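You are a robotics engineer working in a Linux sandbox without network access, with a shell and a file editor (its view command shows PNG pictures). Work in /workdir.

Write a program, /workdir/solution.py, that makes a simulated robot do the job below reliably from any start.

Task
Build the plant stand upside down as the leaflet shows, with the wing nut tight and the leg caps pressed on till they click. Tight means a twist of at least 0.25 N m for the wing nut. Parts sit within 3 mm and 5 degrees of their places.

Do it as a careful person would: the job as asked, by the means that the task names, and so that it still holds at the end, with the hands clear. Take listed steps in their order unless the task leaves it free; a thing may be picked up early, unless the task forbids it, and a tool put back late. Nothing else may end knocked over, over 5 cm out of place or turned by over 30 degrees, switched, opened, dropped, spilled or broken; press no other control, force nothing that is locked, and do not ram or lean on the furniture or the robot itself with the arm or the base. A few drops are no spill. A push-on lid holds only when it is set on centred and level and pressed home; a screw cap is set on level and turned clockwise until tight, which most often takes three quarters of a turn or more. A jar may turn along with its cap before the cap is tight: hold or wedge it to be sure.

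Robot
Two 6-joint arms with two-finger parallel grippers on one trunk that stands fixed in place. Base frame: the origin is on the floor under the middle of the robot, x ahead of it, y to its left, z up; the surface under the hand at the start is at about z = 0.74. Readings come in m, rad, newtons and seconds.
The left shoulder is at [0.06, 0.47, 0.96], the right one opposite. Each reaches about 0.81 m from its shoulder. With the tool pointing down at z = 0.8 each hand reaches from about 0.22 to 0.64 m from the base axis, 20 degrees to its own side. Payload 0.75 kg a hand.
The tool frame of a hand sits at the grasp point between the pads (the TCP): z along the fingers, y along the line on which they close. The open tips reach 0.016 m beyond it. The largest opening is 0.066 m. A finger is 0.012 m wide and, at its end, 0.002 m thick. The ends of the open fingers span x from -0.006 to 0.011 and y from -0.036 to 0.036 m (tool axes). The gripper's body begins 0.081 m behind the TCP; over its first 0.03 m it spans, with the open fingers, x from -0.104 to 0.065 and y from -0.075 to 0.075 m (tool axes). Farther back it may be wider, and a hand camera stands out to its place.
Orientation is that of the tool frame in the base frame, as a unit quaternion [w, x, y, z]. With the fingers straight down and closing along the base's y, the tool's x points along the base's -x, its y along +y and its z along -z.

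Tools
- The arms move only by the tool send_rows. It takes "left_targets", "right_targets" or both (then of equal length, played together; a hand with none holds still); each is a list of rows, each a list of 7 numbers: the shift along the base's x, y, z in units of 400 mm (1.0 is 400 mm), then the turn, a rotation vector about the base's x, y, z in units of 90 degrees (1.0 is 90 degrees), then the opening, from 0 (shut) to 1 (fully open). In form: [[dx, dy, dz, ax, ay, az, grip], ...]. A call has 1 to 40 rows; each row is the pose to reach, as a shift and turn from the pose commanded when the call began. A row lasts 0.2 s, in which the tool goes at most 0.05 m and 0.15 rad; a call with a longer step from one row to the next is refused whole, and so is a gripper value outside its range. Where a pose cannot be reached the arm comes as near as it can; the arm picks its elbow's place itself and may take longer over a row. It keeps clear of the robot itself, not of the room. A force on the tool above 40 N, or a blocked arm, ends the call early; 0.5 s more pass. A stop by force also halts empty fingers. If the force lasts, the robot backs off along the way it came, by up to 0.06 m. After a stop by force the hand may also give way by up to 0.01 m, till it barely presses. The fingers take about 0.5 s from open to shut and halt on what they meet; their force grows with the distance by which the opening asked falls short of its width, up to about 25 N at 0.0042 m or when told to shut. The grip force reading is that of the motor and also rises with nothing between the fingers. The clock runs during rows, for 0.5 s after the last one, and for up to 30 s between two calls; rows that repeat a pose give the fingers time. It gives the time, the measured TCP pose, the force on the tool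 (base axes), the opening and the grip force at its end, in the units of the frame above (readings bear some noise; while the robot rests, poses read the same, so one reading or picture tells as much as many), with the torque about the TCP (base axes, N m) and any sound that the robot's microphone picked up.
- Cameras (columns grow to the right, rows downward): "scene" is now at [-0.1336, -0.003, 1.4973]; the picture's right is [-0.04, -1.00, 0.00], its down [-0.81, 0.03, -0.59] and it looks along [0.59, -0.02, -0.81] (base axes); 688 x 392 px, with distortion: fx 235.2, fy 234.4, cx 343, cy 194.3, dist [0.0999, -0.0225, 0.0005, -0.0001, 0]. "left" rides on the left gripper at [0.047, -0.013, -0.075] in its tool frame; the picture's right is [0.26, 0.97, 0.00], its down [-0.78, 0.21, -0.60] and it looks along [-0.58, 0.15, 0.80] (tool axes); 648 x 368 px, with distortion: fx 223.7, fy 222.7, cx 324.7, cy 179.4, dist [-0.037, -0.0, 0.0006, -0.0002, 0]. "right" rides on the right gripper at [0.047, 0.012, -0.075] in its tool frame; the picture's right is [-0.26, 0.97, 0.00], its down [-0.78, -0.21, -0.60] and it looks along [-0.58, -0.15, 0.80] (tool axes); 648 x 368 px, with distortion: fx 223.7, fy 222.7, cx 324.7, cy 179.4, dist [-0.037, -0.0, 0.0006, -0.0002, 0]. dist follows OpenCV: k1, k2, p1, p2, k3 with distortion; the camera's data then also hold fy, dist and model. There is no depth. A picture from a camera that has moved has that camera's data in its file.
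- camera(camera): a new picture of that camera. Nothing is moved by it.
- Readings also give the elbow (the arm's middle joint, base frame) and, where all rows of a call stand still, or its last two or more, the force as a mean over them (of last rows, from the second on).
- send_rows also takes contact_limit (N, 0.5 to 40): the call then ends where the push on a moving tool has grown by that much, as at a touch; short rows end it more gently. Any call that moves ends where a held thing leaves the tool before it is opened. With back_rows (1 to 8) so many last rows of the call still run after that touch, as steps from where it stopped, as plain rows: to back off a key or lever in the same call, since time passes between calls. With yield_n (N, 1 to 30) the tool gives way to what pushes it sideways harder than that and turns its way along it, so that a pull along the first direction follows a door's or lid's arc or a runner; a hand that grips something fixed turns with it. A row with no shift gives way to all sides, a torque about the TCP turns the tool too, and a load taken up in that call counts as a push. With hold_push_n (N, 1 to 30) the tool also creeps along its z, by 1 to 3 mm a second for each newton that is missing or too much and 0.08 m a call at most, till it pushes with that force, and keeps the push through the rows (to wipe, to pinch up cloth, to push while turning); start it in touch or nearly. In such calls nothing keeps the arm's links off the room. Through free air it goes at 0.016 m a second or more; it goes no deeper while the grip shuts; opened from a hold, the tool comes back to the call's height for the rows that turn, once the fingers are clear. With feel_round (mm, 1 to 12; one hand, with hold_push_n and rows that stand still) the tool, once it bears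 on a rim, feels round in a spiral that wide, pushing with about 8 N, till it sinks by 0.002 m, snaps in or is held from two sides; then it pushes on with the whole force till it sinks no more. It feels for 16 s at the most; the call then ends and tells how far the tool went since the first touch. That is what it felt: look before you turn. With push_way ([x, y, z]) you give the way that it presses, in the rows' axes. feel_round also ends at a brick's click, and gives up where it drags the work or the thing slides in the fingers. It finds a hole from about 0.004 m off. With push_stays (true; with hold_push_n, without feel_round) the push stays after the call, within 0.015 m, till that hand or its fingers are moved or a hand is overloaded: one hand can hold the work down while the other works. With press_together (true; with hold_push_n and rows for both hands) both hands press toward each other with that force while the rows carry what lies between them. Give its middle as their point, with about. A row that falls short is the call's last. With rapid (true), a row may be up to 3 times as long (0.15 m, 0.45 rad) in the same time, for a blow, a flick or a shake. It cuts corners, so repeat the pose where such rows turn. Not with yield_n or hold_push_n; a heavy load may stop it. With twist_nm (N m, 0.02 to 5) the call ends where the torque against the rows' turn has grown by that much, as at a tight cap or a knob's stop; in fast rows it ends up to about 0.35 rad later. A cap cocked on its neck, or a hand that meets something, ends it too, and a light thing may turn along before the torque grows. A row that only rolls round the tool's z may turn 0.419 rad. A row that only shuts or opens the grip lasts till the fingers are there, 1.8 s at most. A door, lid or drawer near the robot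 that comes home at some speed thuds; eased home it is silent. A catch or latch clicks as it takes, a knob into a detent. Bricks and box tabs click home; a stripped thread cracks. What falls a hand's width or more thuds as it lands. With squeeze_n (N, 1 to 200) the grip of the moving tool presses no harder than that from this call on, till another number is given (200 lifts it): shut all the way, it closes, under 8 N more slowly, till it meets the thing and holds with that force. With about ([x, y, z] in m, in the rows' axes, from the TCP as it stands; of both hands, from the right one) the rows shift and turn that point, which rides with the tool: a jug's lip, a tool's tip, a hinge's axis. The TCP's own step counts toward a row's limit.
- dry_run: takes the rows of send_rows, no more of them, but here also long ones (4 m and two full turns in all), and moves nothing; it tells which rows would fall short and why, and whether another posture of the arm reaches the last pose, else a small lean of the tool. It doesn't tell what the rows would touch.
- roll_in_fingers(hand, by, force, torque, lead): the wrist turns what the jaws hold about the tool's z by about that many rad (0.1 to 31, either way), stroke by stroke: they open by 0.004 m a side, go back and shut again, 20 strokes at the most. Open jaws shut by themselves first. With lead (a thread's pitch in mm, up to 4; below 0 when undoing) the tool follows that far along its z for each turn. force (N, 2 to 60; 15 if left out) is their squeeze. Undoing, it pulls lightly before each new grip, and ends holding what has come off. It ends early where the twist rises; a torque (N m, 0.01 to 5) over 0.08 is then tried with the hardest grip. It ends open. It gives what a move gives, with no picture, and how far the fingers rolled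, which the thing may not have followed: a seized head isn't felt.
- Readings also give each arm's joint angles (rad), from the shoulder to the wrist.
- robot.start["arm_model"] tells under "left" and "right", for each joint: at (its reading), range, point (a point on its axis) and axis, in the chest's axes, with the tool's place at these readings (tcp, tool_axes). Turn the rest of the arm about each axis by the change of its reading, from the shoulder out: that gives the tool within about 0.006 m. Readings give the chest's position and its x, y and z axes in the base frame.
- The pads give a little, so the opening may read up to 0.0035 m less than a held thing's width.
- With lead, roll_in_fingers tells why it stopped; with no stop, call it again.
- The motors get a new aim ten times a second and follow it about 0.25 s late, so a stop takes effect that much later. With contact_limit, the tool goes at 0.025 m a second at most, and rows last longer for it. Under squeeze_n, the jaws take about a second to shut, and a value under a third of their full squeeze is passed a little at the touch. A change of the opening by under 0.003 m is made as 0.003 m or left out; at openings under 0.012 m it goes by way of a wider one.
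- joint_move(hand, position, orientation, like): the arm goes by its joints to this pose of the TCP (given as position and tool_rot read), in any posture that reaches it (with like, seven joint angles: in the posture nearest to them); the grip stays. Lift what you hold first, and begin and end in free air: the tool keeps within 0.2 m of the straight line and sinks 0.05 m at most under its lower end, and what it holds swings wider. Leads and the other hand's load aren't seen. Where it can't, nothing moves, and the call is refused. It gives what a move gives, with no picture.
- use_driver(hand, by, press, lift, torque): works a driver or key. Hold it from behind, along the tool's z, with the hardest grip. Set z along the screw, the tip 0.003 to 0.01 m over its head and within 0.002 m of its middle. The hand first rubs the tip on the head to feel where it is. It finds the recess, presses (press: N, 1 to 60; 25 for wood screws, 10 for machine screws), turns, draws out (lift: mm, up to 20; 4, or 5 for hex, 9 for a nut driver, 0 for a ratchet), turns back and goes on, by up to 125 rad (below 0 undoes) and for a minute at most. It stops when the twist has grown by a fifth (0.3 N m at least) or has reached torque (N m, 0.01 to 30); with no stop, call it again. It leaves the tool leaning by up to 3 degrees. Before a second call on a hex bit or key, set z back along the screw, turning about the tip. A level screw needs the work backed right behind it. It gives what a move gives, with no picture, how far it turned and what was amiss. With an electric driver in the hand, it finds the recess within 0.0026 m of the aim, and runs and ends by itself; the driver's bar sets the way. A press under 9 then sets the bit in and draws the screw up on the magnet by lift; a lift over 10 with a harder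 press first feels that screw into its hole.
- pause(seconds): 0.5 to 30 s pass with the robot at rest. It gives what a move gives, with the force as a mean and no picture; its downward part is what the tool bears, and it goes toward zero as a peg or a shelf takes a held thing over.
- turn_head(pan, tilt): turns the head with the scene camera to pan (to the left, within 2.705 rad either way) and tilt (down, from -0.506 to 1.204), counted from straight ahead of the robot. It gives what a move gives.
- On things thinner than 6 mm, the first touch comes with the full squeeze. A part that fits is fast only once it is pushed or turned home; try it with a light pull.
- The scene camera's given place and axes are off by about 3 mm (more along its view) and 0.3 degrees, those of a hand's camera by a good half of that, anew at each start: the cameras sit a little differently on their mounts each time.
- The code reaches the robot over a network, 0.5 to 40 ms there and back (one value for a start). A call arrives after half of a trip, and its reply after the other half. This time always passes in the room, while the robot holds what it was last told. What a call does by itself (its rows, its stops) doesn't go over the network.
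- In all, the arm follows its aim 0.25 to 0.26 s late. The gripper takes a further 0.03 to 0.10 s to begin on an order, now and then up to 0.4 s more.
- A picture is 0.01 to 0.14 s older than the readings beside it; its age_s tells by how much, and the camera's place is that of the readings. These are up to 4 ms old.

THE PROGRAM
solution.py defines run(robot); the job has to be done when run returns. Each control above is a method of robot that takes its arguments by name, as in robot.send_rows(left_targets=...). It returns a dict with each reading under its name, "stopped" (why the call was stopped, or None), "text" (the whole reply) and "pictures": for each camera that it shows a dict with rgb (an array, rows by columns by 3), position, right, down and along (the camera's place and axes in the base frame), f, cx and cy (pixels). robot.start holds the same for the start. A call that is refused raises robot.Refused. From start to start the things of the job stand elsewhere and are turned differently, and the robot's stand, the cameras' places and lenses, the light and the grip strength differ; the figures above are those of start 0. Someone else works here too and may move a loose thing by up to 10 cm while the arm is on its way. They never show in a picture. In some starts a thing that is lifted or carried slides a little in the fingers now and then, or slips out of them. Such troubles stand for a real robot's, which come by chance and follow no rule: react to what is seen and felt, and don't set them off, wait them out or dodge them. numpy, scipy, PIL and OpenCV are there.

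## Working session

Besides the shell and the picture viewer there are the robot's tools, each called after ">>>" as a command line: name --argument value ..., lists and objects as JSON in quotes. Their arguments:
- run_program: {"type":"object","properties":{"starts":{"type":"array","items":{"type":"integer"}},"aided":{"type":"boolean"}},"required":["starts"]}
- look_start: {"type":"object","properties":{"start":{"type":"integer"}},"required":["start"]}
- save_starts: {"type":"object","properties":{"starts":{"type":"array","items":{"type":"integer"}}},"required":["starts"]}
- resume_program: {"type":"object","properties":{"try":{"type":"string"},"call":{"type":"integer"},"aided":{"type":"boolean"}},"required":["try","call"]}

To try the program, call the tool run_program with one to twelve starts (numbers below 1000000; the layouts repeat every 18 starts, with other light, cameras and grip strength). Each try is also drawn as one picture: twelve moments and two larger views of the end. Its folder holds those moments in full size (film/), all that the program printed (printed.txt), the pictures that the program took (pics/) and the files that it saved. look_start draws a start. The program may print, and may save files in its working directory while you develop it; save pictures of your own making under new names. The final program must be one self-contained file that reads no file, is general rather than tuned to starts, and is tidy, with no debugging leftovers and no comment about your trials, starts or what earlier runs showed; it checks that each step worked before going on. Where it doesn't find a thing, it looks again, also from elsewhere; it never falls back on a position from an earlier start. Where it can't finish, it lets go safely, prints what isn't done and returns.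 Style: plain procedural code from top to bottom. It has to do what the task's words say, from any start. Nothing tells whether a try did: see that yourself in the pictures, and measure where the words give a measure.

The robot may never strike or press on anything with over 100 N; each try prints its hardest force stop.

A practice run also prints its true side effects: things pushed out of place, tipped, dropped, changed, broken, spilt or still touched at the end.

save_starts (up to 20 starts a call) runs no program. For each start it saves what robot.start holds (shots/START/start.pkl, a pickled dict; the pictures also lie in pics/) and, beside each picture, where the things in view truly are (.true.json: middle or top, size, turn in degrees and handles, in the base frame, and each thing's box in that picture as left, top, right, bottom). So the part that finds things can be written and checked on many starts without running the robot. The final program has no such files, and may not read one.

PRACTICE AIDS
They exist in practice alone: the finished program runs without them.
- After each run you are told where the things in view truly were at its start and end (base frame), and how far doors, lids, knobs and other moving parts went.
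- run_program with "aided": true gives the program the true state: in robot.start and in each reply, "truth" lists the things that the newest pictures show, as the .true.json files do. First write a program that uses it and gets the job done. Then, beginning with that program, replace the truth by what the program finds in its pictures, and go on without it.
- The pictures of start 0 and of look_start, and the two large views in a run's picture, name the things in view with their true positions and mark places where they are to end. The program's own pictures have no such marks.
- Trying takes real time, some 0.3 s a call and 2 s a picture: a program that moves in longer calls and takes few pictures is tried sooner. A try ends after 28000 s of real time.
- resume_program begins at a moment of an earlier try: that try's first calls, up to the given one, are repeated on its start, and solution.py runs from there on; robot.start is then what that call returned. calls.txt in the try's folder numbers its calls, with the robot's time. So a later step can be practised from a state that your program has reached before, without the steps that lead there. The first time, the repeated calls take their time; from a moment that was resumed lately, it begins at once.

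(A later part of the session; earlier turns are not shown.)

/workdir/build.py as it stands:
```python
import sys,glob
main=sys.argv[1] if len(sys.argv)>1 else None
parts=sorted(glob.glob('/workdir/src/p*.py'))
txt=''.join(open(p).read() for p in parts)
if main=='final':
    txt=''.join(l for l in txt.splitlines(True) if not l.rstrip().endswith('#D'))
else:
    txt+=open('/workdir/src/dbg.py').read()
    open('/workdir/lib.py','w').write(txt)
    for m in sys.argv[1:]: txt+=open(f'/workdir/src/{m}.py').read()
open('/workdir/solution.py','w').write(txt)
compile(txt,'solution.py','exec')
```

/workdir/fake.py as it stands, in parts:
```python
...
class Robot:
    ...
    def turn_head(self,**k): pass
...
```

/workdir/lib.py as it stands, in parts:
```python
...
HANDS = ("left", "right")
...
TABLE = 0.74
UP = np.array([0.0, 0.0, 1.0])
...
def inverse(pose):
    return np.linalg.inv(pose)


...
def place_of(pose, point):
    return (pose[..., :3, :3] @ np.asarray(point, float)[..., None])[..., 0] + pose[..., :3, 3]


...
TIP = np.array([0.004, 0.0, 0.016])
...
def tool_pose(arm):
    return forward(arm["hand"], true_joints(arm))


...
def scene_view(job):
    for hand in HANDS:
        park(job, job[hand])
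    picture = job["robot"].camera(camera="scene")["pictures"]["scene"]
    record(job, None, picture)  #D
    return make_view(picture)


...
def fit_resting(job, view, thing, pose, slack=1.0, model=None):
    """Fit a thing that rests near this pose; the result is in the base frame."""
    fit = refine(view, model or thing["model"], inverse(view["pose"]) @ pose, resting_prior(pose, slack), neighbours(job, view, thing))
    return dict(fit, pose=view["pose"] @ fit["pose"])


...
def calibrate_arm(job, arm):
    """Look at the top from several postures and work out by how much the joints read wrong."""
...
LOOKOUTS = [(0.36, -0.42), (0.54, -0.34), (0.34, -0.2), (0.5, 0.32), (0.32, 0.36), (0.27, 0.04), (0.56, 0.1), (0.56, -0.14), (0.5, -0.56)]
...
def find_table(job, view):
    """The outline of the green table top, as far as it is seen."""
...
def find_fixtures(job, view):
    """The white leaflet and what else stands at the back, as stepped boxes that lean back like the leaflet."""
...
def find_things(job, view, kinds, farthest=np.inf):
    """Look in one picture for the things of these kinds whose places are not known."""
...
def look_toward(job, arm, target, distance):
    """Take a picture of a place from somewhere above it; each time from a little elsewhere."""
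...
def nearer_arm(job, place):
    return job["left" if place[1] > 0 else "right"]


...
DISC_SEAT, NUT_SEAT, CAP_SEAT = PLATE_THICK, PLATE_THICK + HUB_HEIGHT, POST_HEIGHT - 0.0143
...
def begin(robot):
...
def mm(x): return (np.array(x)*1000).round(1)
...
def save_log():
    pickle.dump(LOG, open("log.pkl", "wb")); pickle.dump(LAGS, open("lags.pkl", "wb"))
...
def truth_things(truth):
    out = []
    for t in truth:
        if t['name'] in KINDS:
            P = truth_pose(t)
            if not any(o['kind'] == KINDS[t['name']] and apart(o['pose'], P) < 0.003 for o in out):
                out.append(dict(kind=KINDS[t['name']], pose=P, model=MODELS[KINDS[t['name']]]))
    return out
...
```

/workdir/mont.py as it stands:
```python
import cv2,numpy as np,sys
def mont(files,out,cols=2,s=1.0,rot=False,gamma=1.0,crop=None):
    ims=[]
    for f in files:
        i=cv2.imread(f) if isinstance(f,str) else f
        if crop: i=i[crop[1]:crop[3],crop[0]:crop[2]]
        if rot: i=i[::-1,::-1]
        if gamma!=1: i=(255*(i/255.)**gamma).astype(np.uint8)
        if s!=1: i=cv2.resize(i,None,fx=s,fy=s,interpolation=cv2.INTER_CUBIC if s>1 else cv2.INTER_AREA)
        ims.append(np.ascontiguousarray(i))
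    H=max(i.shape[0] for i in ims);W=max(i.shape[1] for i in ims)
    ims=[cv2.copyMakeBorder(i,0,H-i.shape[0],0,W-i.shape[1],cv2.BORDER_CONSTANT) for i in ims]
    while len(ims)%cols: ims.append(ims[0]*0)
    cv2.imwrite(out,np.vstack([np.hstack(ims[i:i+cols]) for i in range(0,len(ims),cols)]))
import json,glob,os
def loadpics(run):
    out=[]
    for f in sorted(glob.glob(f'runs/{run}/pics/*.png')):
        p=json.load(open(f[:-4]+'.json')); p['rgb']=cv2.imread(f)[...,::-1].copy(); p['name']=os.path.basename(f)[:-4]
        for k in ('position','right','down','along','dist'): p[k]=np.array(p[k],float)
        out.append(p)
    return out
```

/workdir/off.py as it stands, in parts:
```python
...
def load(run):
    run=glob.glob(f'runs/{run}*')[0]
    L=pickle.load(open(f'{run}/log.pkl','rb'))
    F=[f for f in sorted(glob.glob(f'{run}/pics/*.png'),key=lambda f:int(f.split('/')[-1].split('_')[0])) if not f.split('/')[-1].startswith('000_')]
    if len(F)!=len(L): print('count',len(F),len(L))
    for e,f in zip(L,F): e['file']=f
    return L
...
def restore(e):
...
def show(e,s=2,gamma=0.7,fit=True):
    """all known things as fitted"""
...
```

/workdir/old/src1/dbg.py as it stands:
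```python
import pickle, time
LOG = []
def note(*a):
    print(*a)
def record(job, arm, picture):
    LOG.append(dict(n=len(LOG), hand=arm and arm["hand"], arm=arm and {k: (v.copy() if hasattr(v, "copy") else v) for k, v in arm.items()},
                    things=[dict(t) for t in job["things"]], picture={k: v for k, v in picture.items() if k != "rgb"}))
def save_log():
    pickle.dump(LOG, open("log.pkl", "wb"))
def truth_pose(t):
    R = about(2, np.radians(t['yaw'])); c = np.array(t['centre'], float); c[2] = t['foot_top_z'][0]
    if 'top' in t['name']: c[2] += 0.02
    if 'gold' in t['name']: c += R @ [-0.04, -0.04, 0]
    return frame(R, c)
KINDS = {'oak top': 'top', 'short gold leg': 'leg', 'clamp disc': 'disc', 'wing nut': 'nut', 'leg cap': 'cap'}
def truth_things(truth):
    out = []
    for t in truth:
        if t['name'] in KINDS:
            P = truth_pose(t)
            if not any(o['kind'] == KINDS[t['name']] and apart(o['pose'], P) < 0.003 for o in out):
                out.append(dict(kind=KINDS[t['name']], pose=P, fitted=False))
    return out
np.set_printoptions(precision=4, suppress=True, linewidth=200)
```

View /workdir/v/a.png

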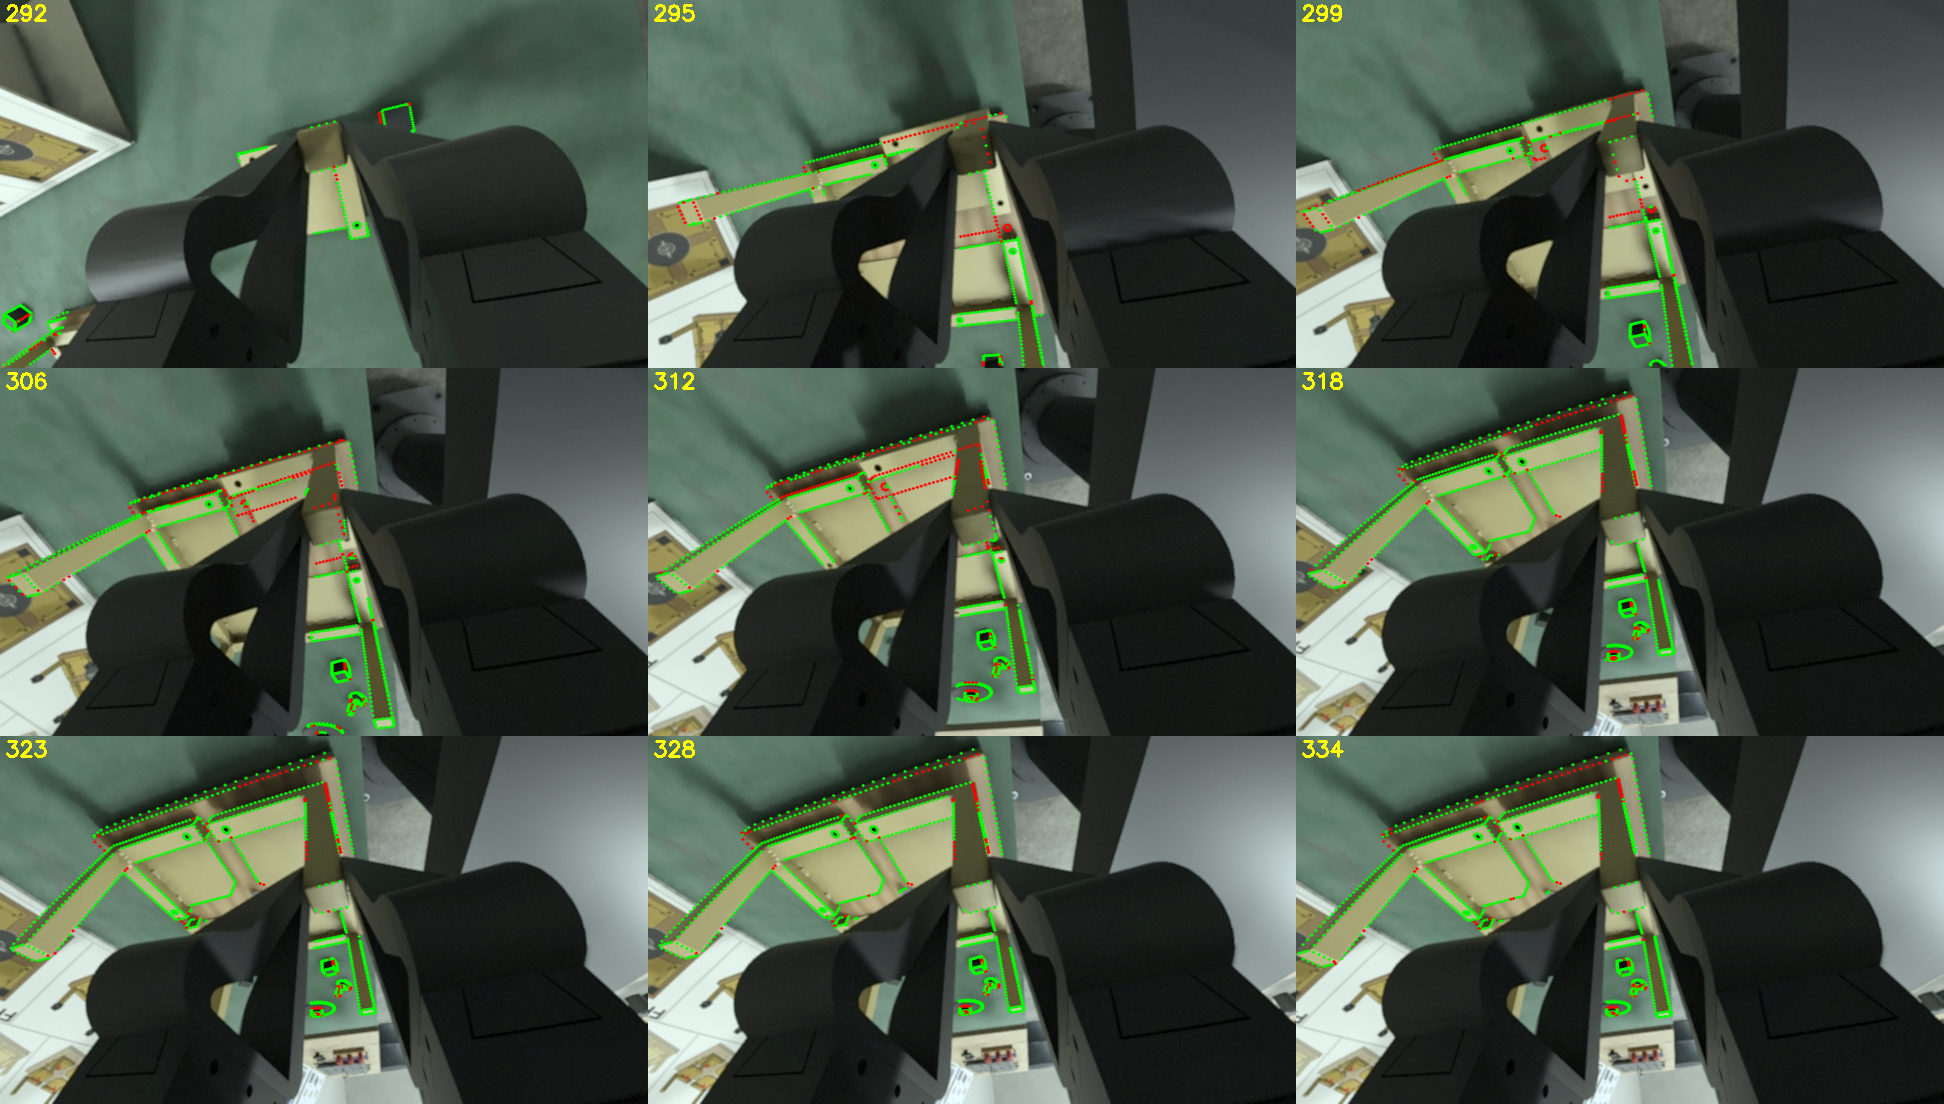

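```bash
cd /workdir && sed -n 1,50p runs/019_start44/printed.txt | cut -c1-200; cat sv.py; cat > a3.py <<'EOF'
from off import *
L=load('019_start52')
for e in L:
    if not 395<e['call']<640: continue
    job,arm,v=restore(e); top=job['top']
    g=fit_resting(job,v,top,top['pose'])
    print(e['call']+1,g['count'],mm(place_of(inverse(g['pose'])@tool_pose(arm),TIP*(0,0,1))-UP*NUT_SEAT),arm['opening'],arm['joints'][5].round(2),arm['force'])
mont([show(e,2) for e in L if 410<e['call']<420][:2],'v/a.png',1)
EOF
python a3.py
```

```text
mount 0.98
mount 0.97
== get_bearings call 3 t 0
  found top [0.401 0.032 0.76 ] 4 tilt 0.0 316 0.9
  found leg [ 0.392 -0.174  0.74 ] -106 tilt 0.0 244 0.88
  found leg [0.361 0.199 0.74 ] 33 tilt 0.0 246 0.91
  found leg [ 0.632 -0.249  0.74 ] 123 tilt 0.0 206 0.77
  found leg [0.524 0.315 0.74 ] -126 tilt 0.0 237 0.82
  found disc [0.378 0.469 0.74 ] 0 tilt 0.0 137 0.87
  calib 247 0.95 1.3 [-1.8 -0.8  0.3  3.1 -8.  88.4]
  calib 201 0.9 1.3 [-1.6  2.7 -6.   1.3 -3.4 88.9]
  calib 319 0.92 1.3 [-0.2  3.1 -6.3  0.9 -0.4 92. ]
  calib 290 0.91 1.3 [-0.1 -0.3 -1.9  1.1 -2.  92.2]
  calib 299 0.9 1.3 [-0.  -0.7 -0.9  1.  -2.5 93.3]
  calib 255 0.93 1.3 [  3.7   2.2  -0.6 -26.7 -13.3   6.6]
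  calib 268 0.94 1.4 [  6.1   1.1  -4.2 -27.3  -6.9  14.7]
  calib 282 0.88 1.2 [  5.1  -2.4   1.3 -24.8  -7.4  12.6]
  calib 311 0.96 1.6 [  5.1  -0.   -2.9 -24.3  -4.4  13. ]
  calib 251 0.92 1.6 [  5.3   0.1  -3.4 -25.1  -4.1  14. ]
  found cap [ 0.141 -0.395  0.74 ] 4 tilt 0.0 88 0.85
  found cap [ 0.224 -0.084  0.74 ] 52 tilt 0.0 41 0.67
  found nut [ 0.223 -0.137  0.74 ] -10 tilt 0.0 106 0.77
  found cap [ 0.331 -0.323  0.74 ] 21 tilt 0.0 87 0.89
  found cap [ 0.149 -0.171  0.74 ] -2 tilt 0.0 71 0.7
== place_top call 40 t 8
site [ 0.37 -0.01] 0.555 now 0.607 []
 took left top [0.402 0.033 0.76 ] lean 0.0 op 0.0091 [ 0.4 -0.   0.2] call 47
  slid 1 1.3 steps 4 lag [ -2.2  -6.7 -11.7   0.8   5.   -1.9] [-1.   2.3 -1.7]
  hold top 77 0.9 [-0.7  2.5  2.3 -4.4 -5.1 -5.2]
== share_caps call 56 t 8
 relocate right cap to [0.309 0.004 0.76 ]
SETBACK the cap needs another grasp call 60
== share_caps call 60 t 9
 relocate right nut to [ 0.4   -0.328  0.74 ]
  see nut 71 0.49 [ 10.5   8.    2.1  -3.8   0.8 -62.8]
SETBACK the nut is not where it was call 63
== share_caps call 63 t 11
 relocate right leg to [ 0.403 -0.171  0.74 ]
 took right leg [ 0.384 -0.172  0.74 ] lean 0.0 op 0.0158 [0.2 0.2 0.4] call 71
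 relocate right leg to [ 0.403 -0.171  0.74 ]
 took right leg [ 0.404 -0.17   0.74 ] lean 0.0 op 0.0158 [ 0.5 -0.2  0.4] call 89
 relocate right leg to [ 0.404 -0.171  0.74 ]
 took right leg [ 0.405 -0.17   0.74 ] lean 0.0 op 0.0158 [-0.   0.1  0.2] call 104
 relocate right leg to [ 0.404 -0.171  0.74 ]
 took right leg [ 0.404 -0.171  0.74 ] lean 0.0 op 0.0158 [0.3 0.2 1.5] call 120
 relocate right leg to [ 0.404 -0.171  0.74 ]
 took right leg [ 0.404 -0.171  0.74 ] lean 0.0 op 0.0158 [-0.4 -0.4  0.6] call 135
 relocate right leg to [ 0.404 -0.171  0.74 ]
 took right leg [ 0.406 -0.17   0.74 ] lean 0.0 op 0.0158 [-0.3  0.4 -0.1] call 150
 relocate right leg to [ 0.404 -0.171  0.74 ]
import pickle,glob,numpy as np,cv2
def surveys():
    out={}
    for f in sorted(glob.glob('runs/01[78]_start*/survey.pkl')):
        s=int(f.split('start')[1].split('/')[0]); out[s]=pickle.load(open(f,'rb'))
    return out
if __name__=='__main__':
    S=surveys()
    ims=[]
    for s,d in S.items():
        im=np.array(d['picture']['rgb'])[..., ::-1].copy()
        cv2.putText(im,str(s),(5,20),0,0.7,(0,0,255),2); ims.append(im)
    print(len(ims), d.keys(), {k:v for k,v in d['picture'].items() if k!='rgb'})
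    for k in range(3):
        cv2.imwrite(f'v/sv{k}.png',np.vstack([np.hstack(ims[6*k+2*r:6*k+2*r+2]) for r in range(3)]))
397 332 [ 0.2  0.9 30.4] 0.0186 -2.63 [ 0.  -0.1 -0.3]
402 308 [-0.2  1.4 15.7] 0.0186 -2.62 [ 1.1 -1.2 -0.8]
405 282 [-0.3  1.1 12.3] 0.0183 -2.62 [-1.  -0.9  1.5]
412 419 [ 0.7  0.5 16.7] 0.066 -0.5 [ 3.  -5.3 -0.3]
414 623 [ 1.9 -3.1 67.4] 0.066 -0.29 [-3.4  5.6 -1.6]
425 415 [ 0.   1.1 14. ] 0.0657 -0.5 [-4.3  4.  -0.8]
432 396 [ 0.2  0.6 10.5] 0.066 -0.5 [-2.7  4.1 -1.3]
440 385 [0.1 0.5 9.2] 0.0657 -0.5 [ 1.8 -1.9 -0.3]
446 409 [-0.6  1.1 10.8] 0.0657 -0.5 [-2.5  3.5 -0.8]
456 375 [-0.2  1.2  5.2] 0.066 -0.5 [ 2.8 -3.6  0.4]
464 394 [0.5 0.4 8.6] 0.066 -0.5 [-1.8  1.  -0.3]
474 382 [ 0.5 -0.3  6.9] 0.0657 -0.5 [-0.6  0.9 -0.5]
483 376 [ 2.  -0.3  8.3] 0.066 -0.5 [-3.7  4.4 -1. ]
544 404 [ 1.2 -1.1  8.2] 0.0657 -0.49 [-2.9  4.9 -0.6]
602 333 [ 2.1 -2.3 -3.4] 0.0657 -0.49 [-0.7  0.1  0. ]
633 399 [-0.4  0.4 10.1] 0.0657 0.06 [ 0.22 -1.18 -0.85]
637 633 [-38.9 211.4  12.2] 0.045 0.52 [-0.03  0.3  -0.81]
```

View /workdir/v/a.png

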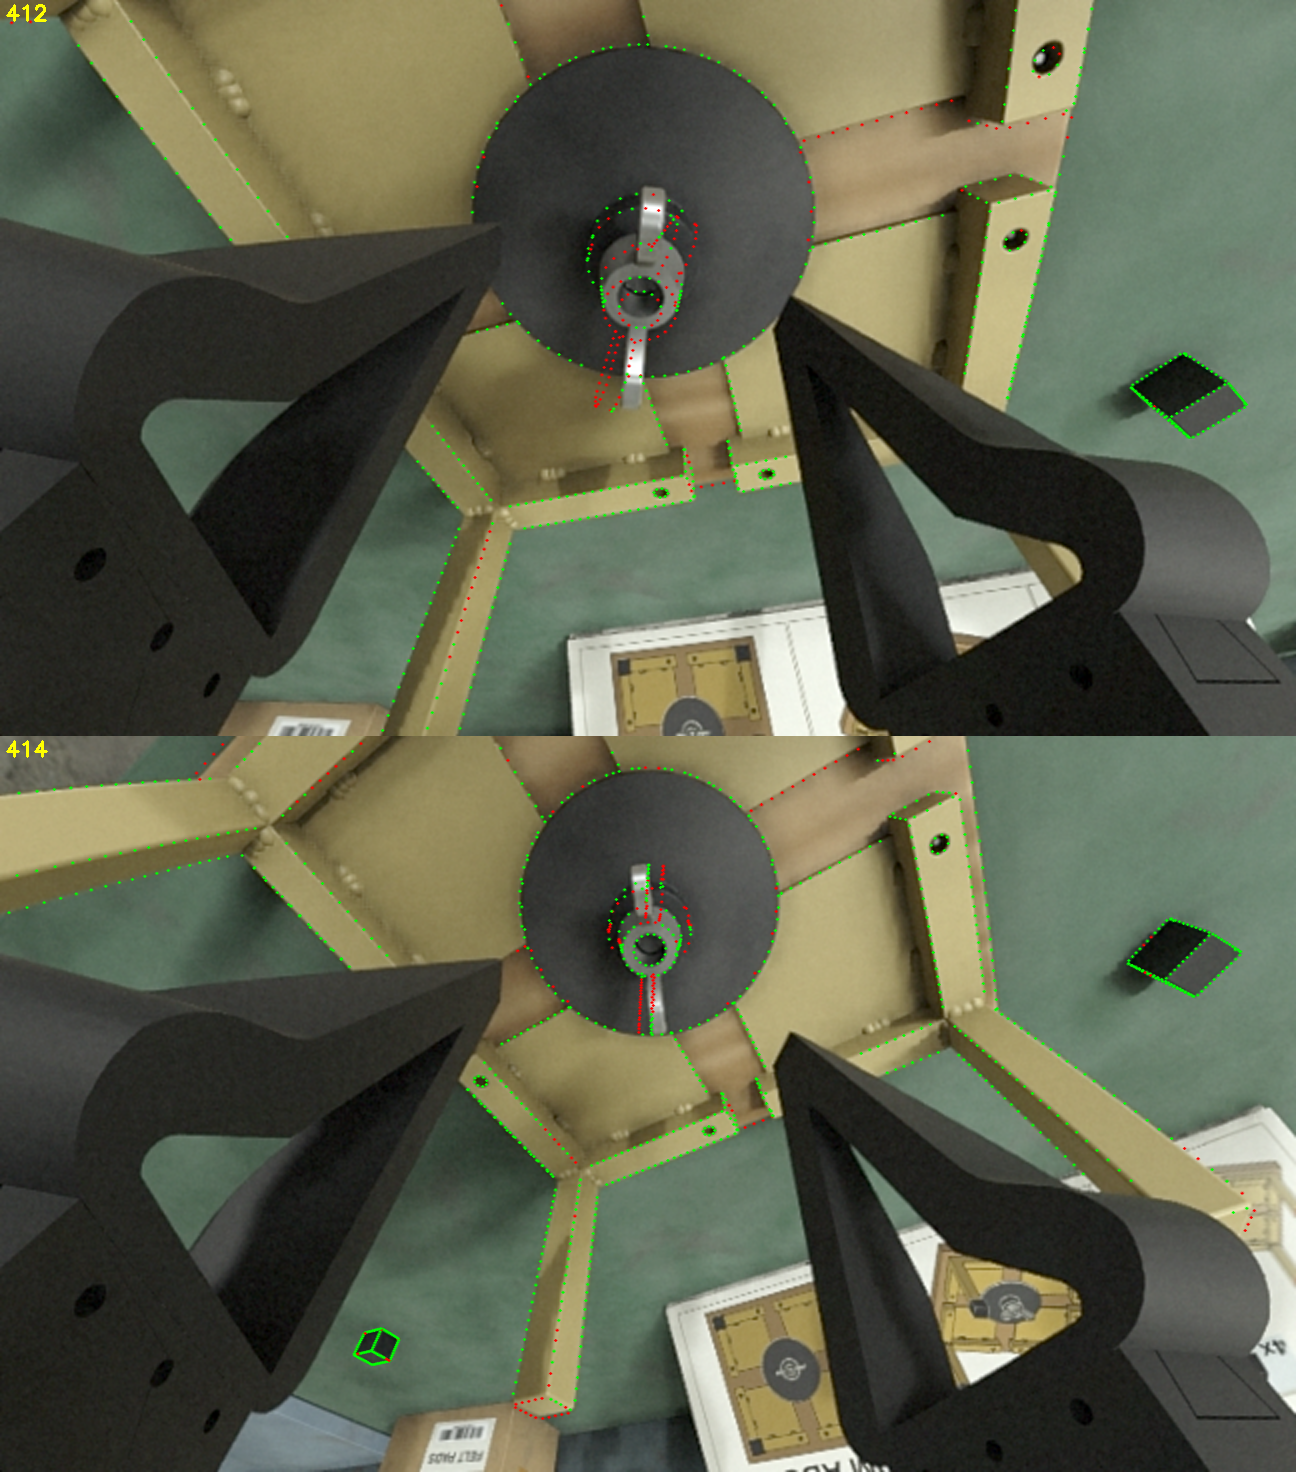

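```bash
cd /workdir && cat > a4.py <<'EOF'
from off import *
L=load('019_start44')
ims=[]
for e,n in zip(L,L[1:]):
    if 22<e['call']<42:
        ims.append(show(dict(e,things=n['things']),1,fit=False))
mont(ims[:9],'v/a.png',3)
LG=pickle.load(open('runs/019_start52/lags.pkl','rb'))
for name,sel in dict(steer=lambda l:l[3]==1 and l[2] and l[1]<0.3,steerleg=lambda l:l[3]==1 and l[2] and l[1]>0.3,long=lambda l:l[3]>1 and l[2] and l[1]<0.3,longleg=lambda l:l[3]>1 and l[2] and l[1]>0.3).items():
    S=np.array([l[4] for l in LG if sel(l)]); E=np.array([l[5] for l in LG if sel(l)])
    print(name,len(S))
    for s in (-1,0,1):
        print('  side',s,'n',(S==s).sum(0),'mean',mm([E[S[:,j]==s,j].mean() if (S[:,j]==s).any() else 0 for j in range(6)]),'sd',mm([E[S[:,j]==s,j].std() if (S[:,j]==s).any() else 0 for j in range(6)]))
print(mm(L[-1]['arm']['bias']))
EOF
python a4.py
```

```text
steer 372
  side -1 n [ 64 166 172 121 189 140] mean [ 0.1  0.1 -0.1 -0.1  0.3 -0. ] sd [1.  3.2 4.8 1.9 3.7 2.3]
  side 0 n [228  46  19 154  20 108] mean [-0.   0.2  0.8 -0.2 -0.1 -0.1] sd [0.3 0.5 3.4 0.9 3.2 1. ]
  side 1 n [ 80 160 181  97 163 124] mean [ 0.1 -0.  -0.3 -0.  -0.1  0.1] sd [1.2 3.3 4.8 1.4 3.9 2.8]
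steerleg 72
  side -1 n [29 27 15 15 40 44] mean [-0.1  0.2  0.9  0.6  0.4  0.1] sd [1.5 2.3 3.1 2.8 2.6 2.7]
  side 0 n [34 40 16 18 10 12] mean [-0.1  0.3 -0.2  0.4  0.8 -0.6] sd [0.4 0.4 0.8 1.2 2.  2.1]
  side 1 n [ 9  5 41 39 22 16] mean [ 0.1 -0.4 -0.3 -0.1  0.1 -1.4] sd [1.4 1.6 2.7 2.6 3.  3.8]
long 142
  side -1 n [45 70 73 36 59 55] mean [-0.1 -0.3  0.  -0.2 -1.1 -0.1] sd [1.9 3.  4.7 3.6 3.7 3.4]
  side 0 n [43  0  0 77  0 40] mean [-0.1  0.   0.   0.1  0.   0.6] sd [0.5 0.  0.  1.8 0.  2.1]
  side 1 n [54 72 69 29 83 47] mean [-0.4  0.2  0.6  0.1  0.2  0. ] sd [2.3 2.8 4.2 2.8 3.8 4.7]
longleg 8
  side -1 n [2 5 7 2 0 4] mean [-0.6  1.  -1.4  0.9  0.  -0.1] sd [1.8 3.3 4.1 0.9 0.  2. ]
  side 0 n [4 0 0 1 0 1] mean [-0.3  0.   0.   0.5  0.  -2. ] sd [0.7 0.  0.  0.  0.  0. ]
  side 1 n [2 3 1 5 8 3] mean [-0.6  1.1  4.7  0.3 -0.2 -0.8] sd [2.3 3.6 0.  2.  2.4 2.6]
[[-0.5 -0.5 -0.4 -0.8  2.6  6.7]
 [ 0.5 -6.2 -1.1 -3.   0.1  3.2]]
```

View /workdir/v/a.png

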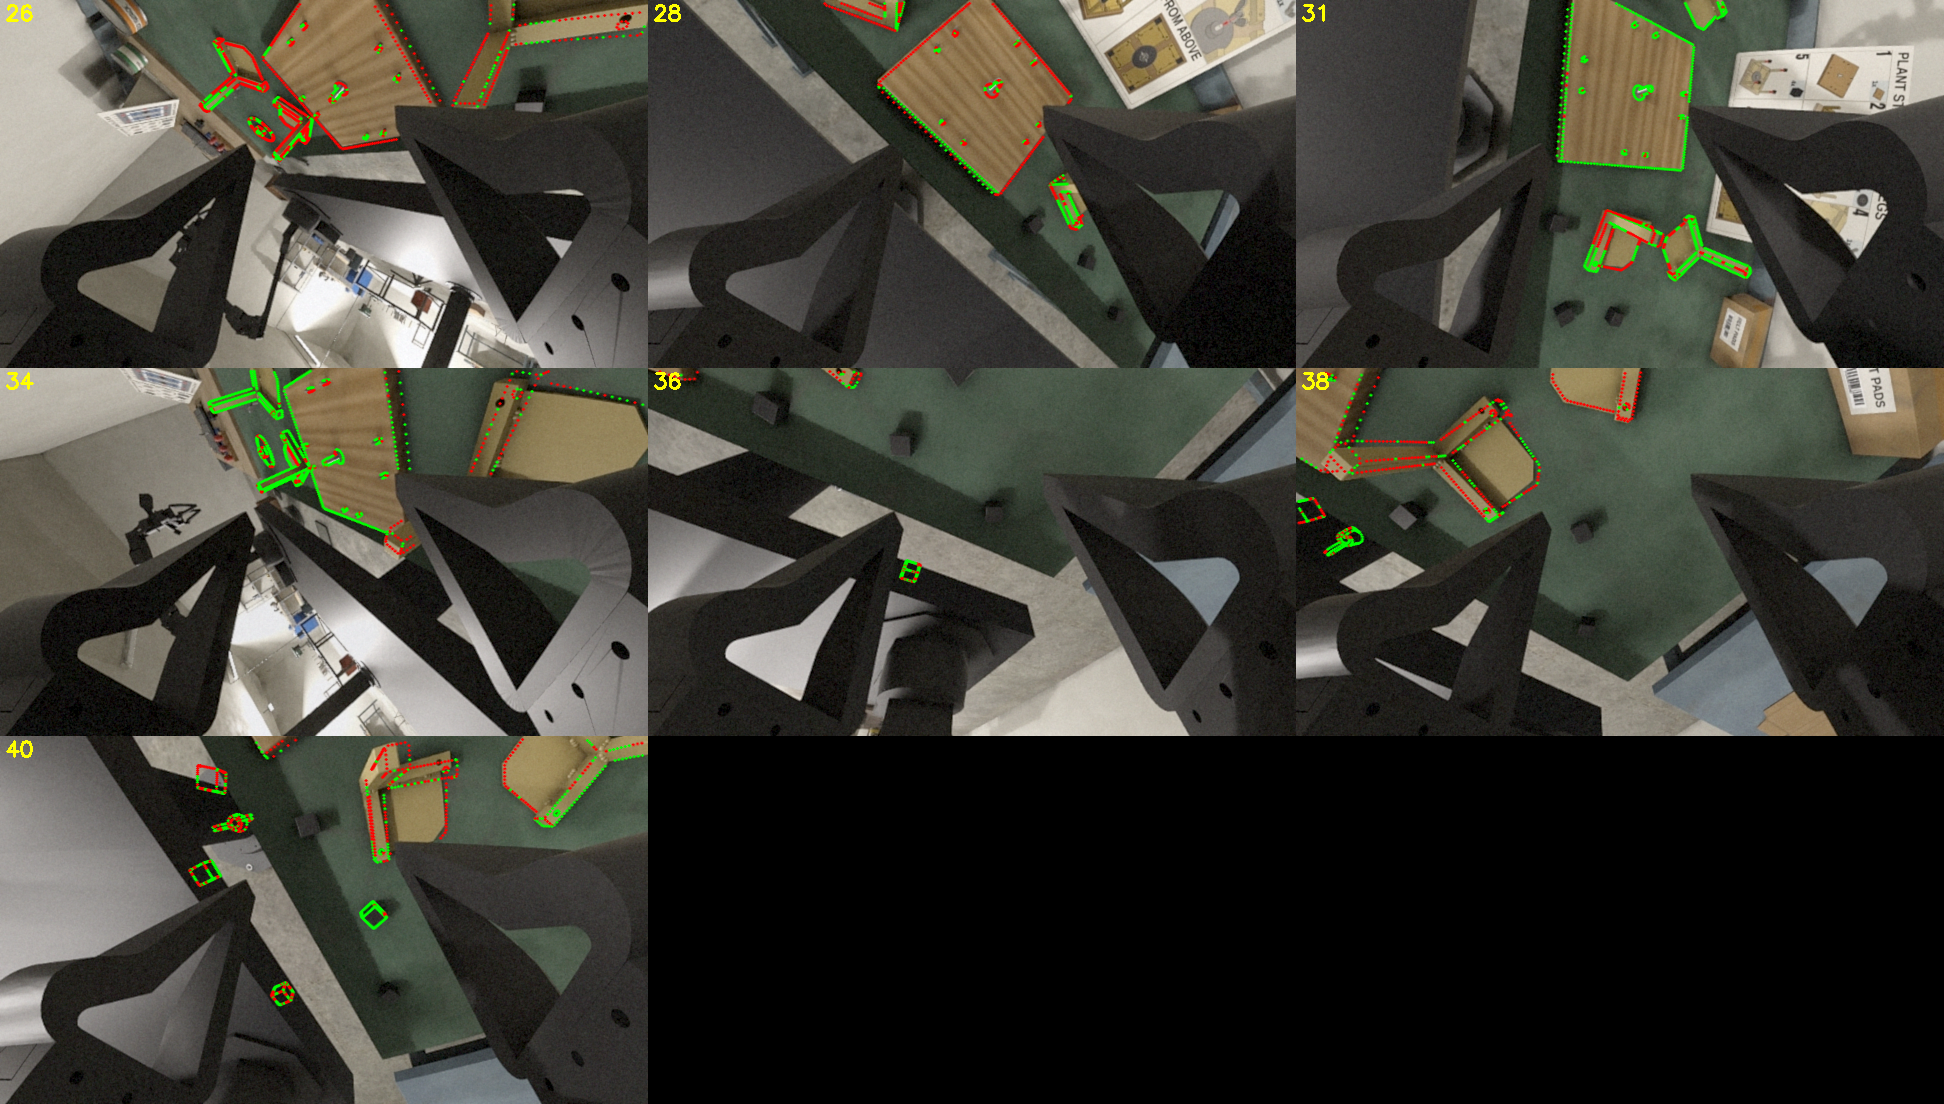

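```bash
cd /workdir && cat > src/xlook.py <<'EOF'

def run(robot):
    TR = []
    camera = robot.camera
    def cam(**k):
        r = camera(**k); TR.append(r.get("truth", [])); return r
    class R:
        def __getattr__(self, n): return cam if n == "camera" else getattr(robot, n)
    try:
        job = begin(R())
        robot.turn_head(pan=0.0, tilt=0.95); job["calls"] += 1
        view = scene_view(job)
        find_table(job, view); find_fixtures(job, view); find_things(job, view, ("top", "leg", "disc"))
        for hand in HANDS:
            try: calibrate_arm(job, job[hand])
            except Setback as e: print("CAL", e)
        for x, y in LOOKOUTS:
            t = np.array([x, y, TABLE])
            try: look_toward(job, nearer_arm(job, t), t, 0.3)
            except Setback as e: print("LOOK", e)
        T = truth_things(sum(TR, []))
        for t in [t for t in T if t["kind"] in ("nut", "cap")][:5:2] + [t for t in T if t["kind"] == "nut"]:
            p = t["pose"][:3, 3]
            try: look_toward(job, nearer_arm(job, p), p, 0.18)
            except Setback as e: print("LOOK", e)
    finally:
        save_log(); pickle.dump(TR, open("truth.pkl", "wb"))
def note(*a, **k):
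    if a and str(a[0]).strip() in ("TEXT", "tight way", "short", "REFUSED"): print(*a, **k)
EOF
python build.py xlook
```

```text
(no output)
```

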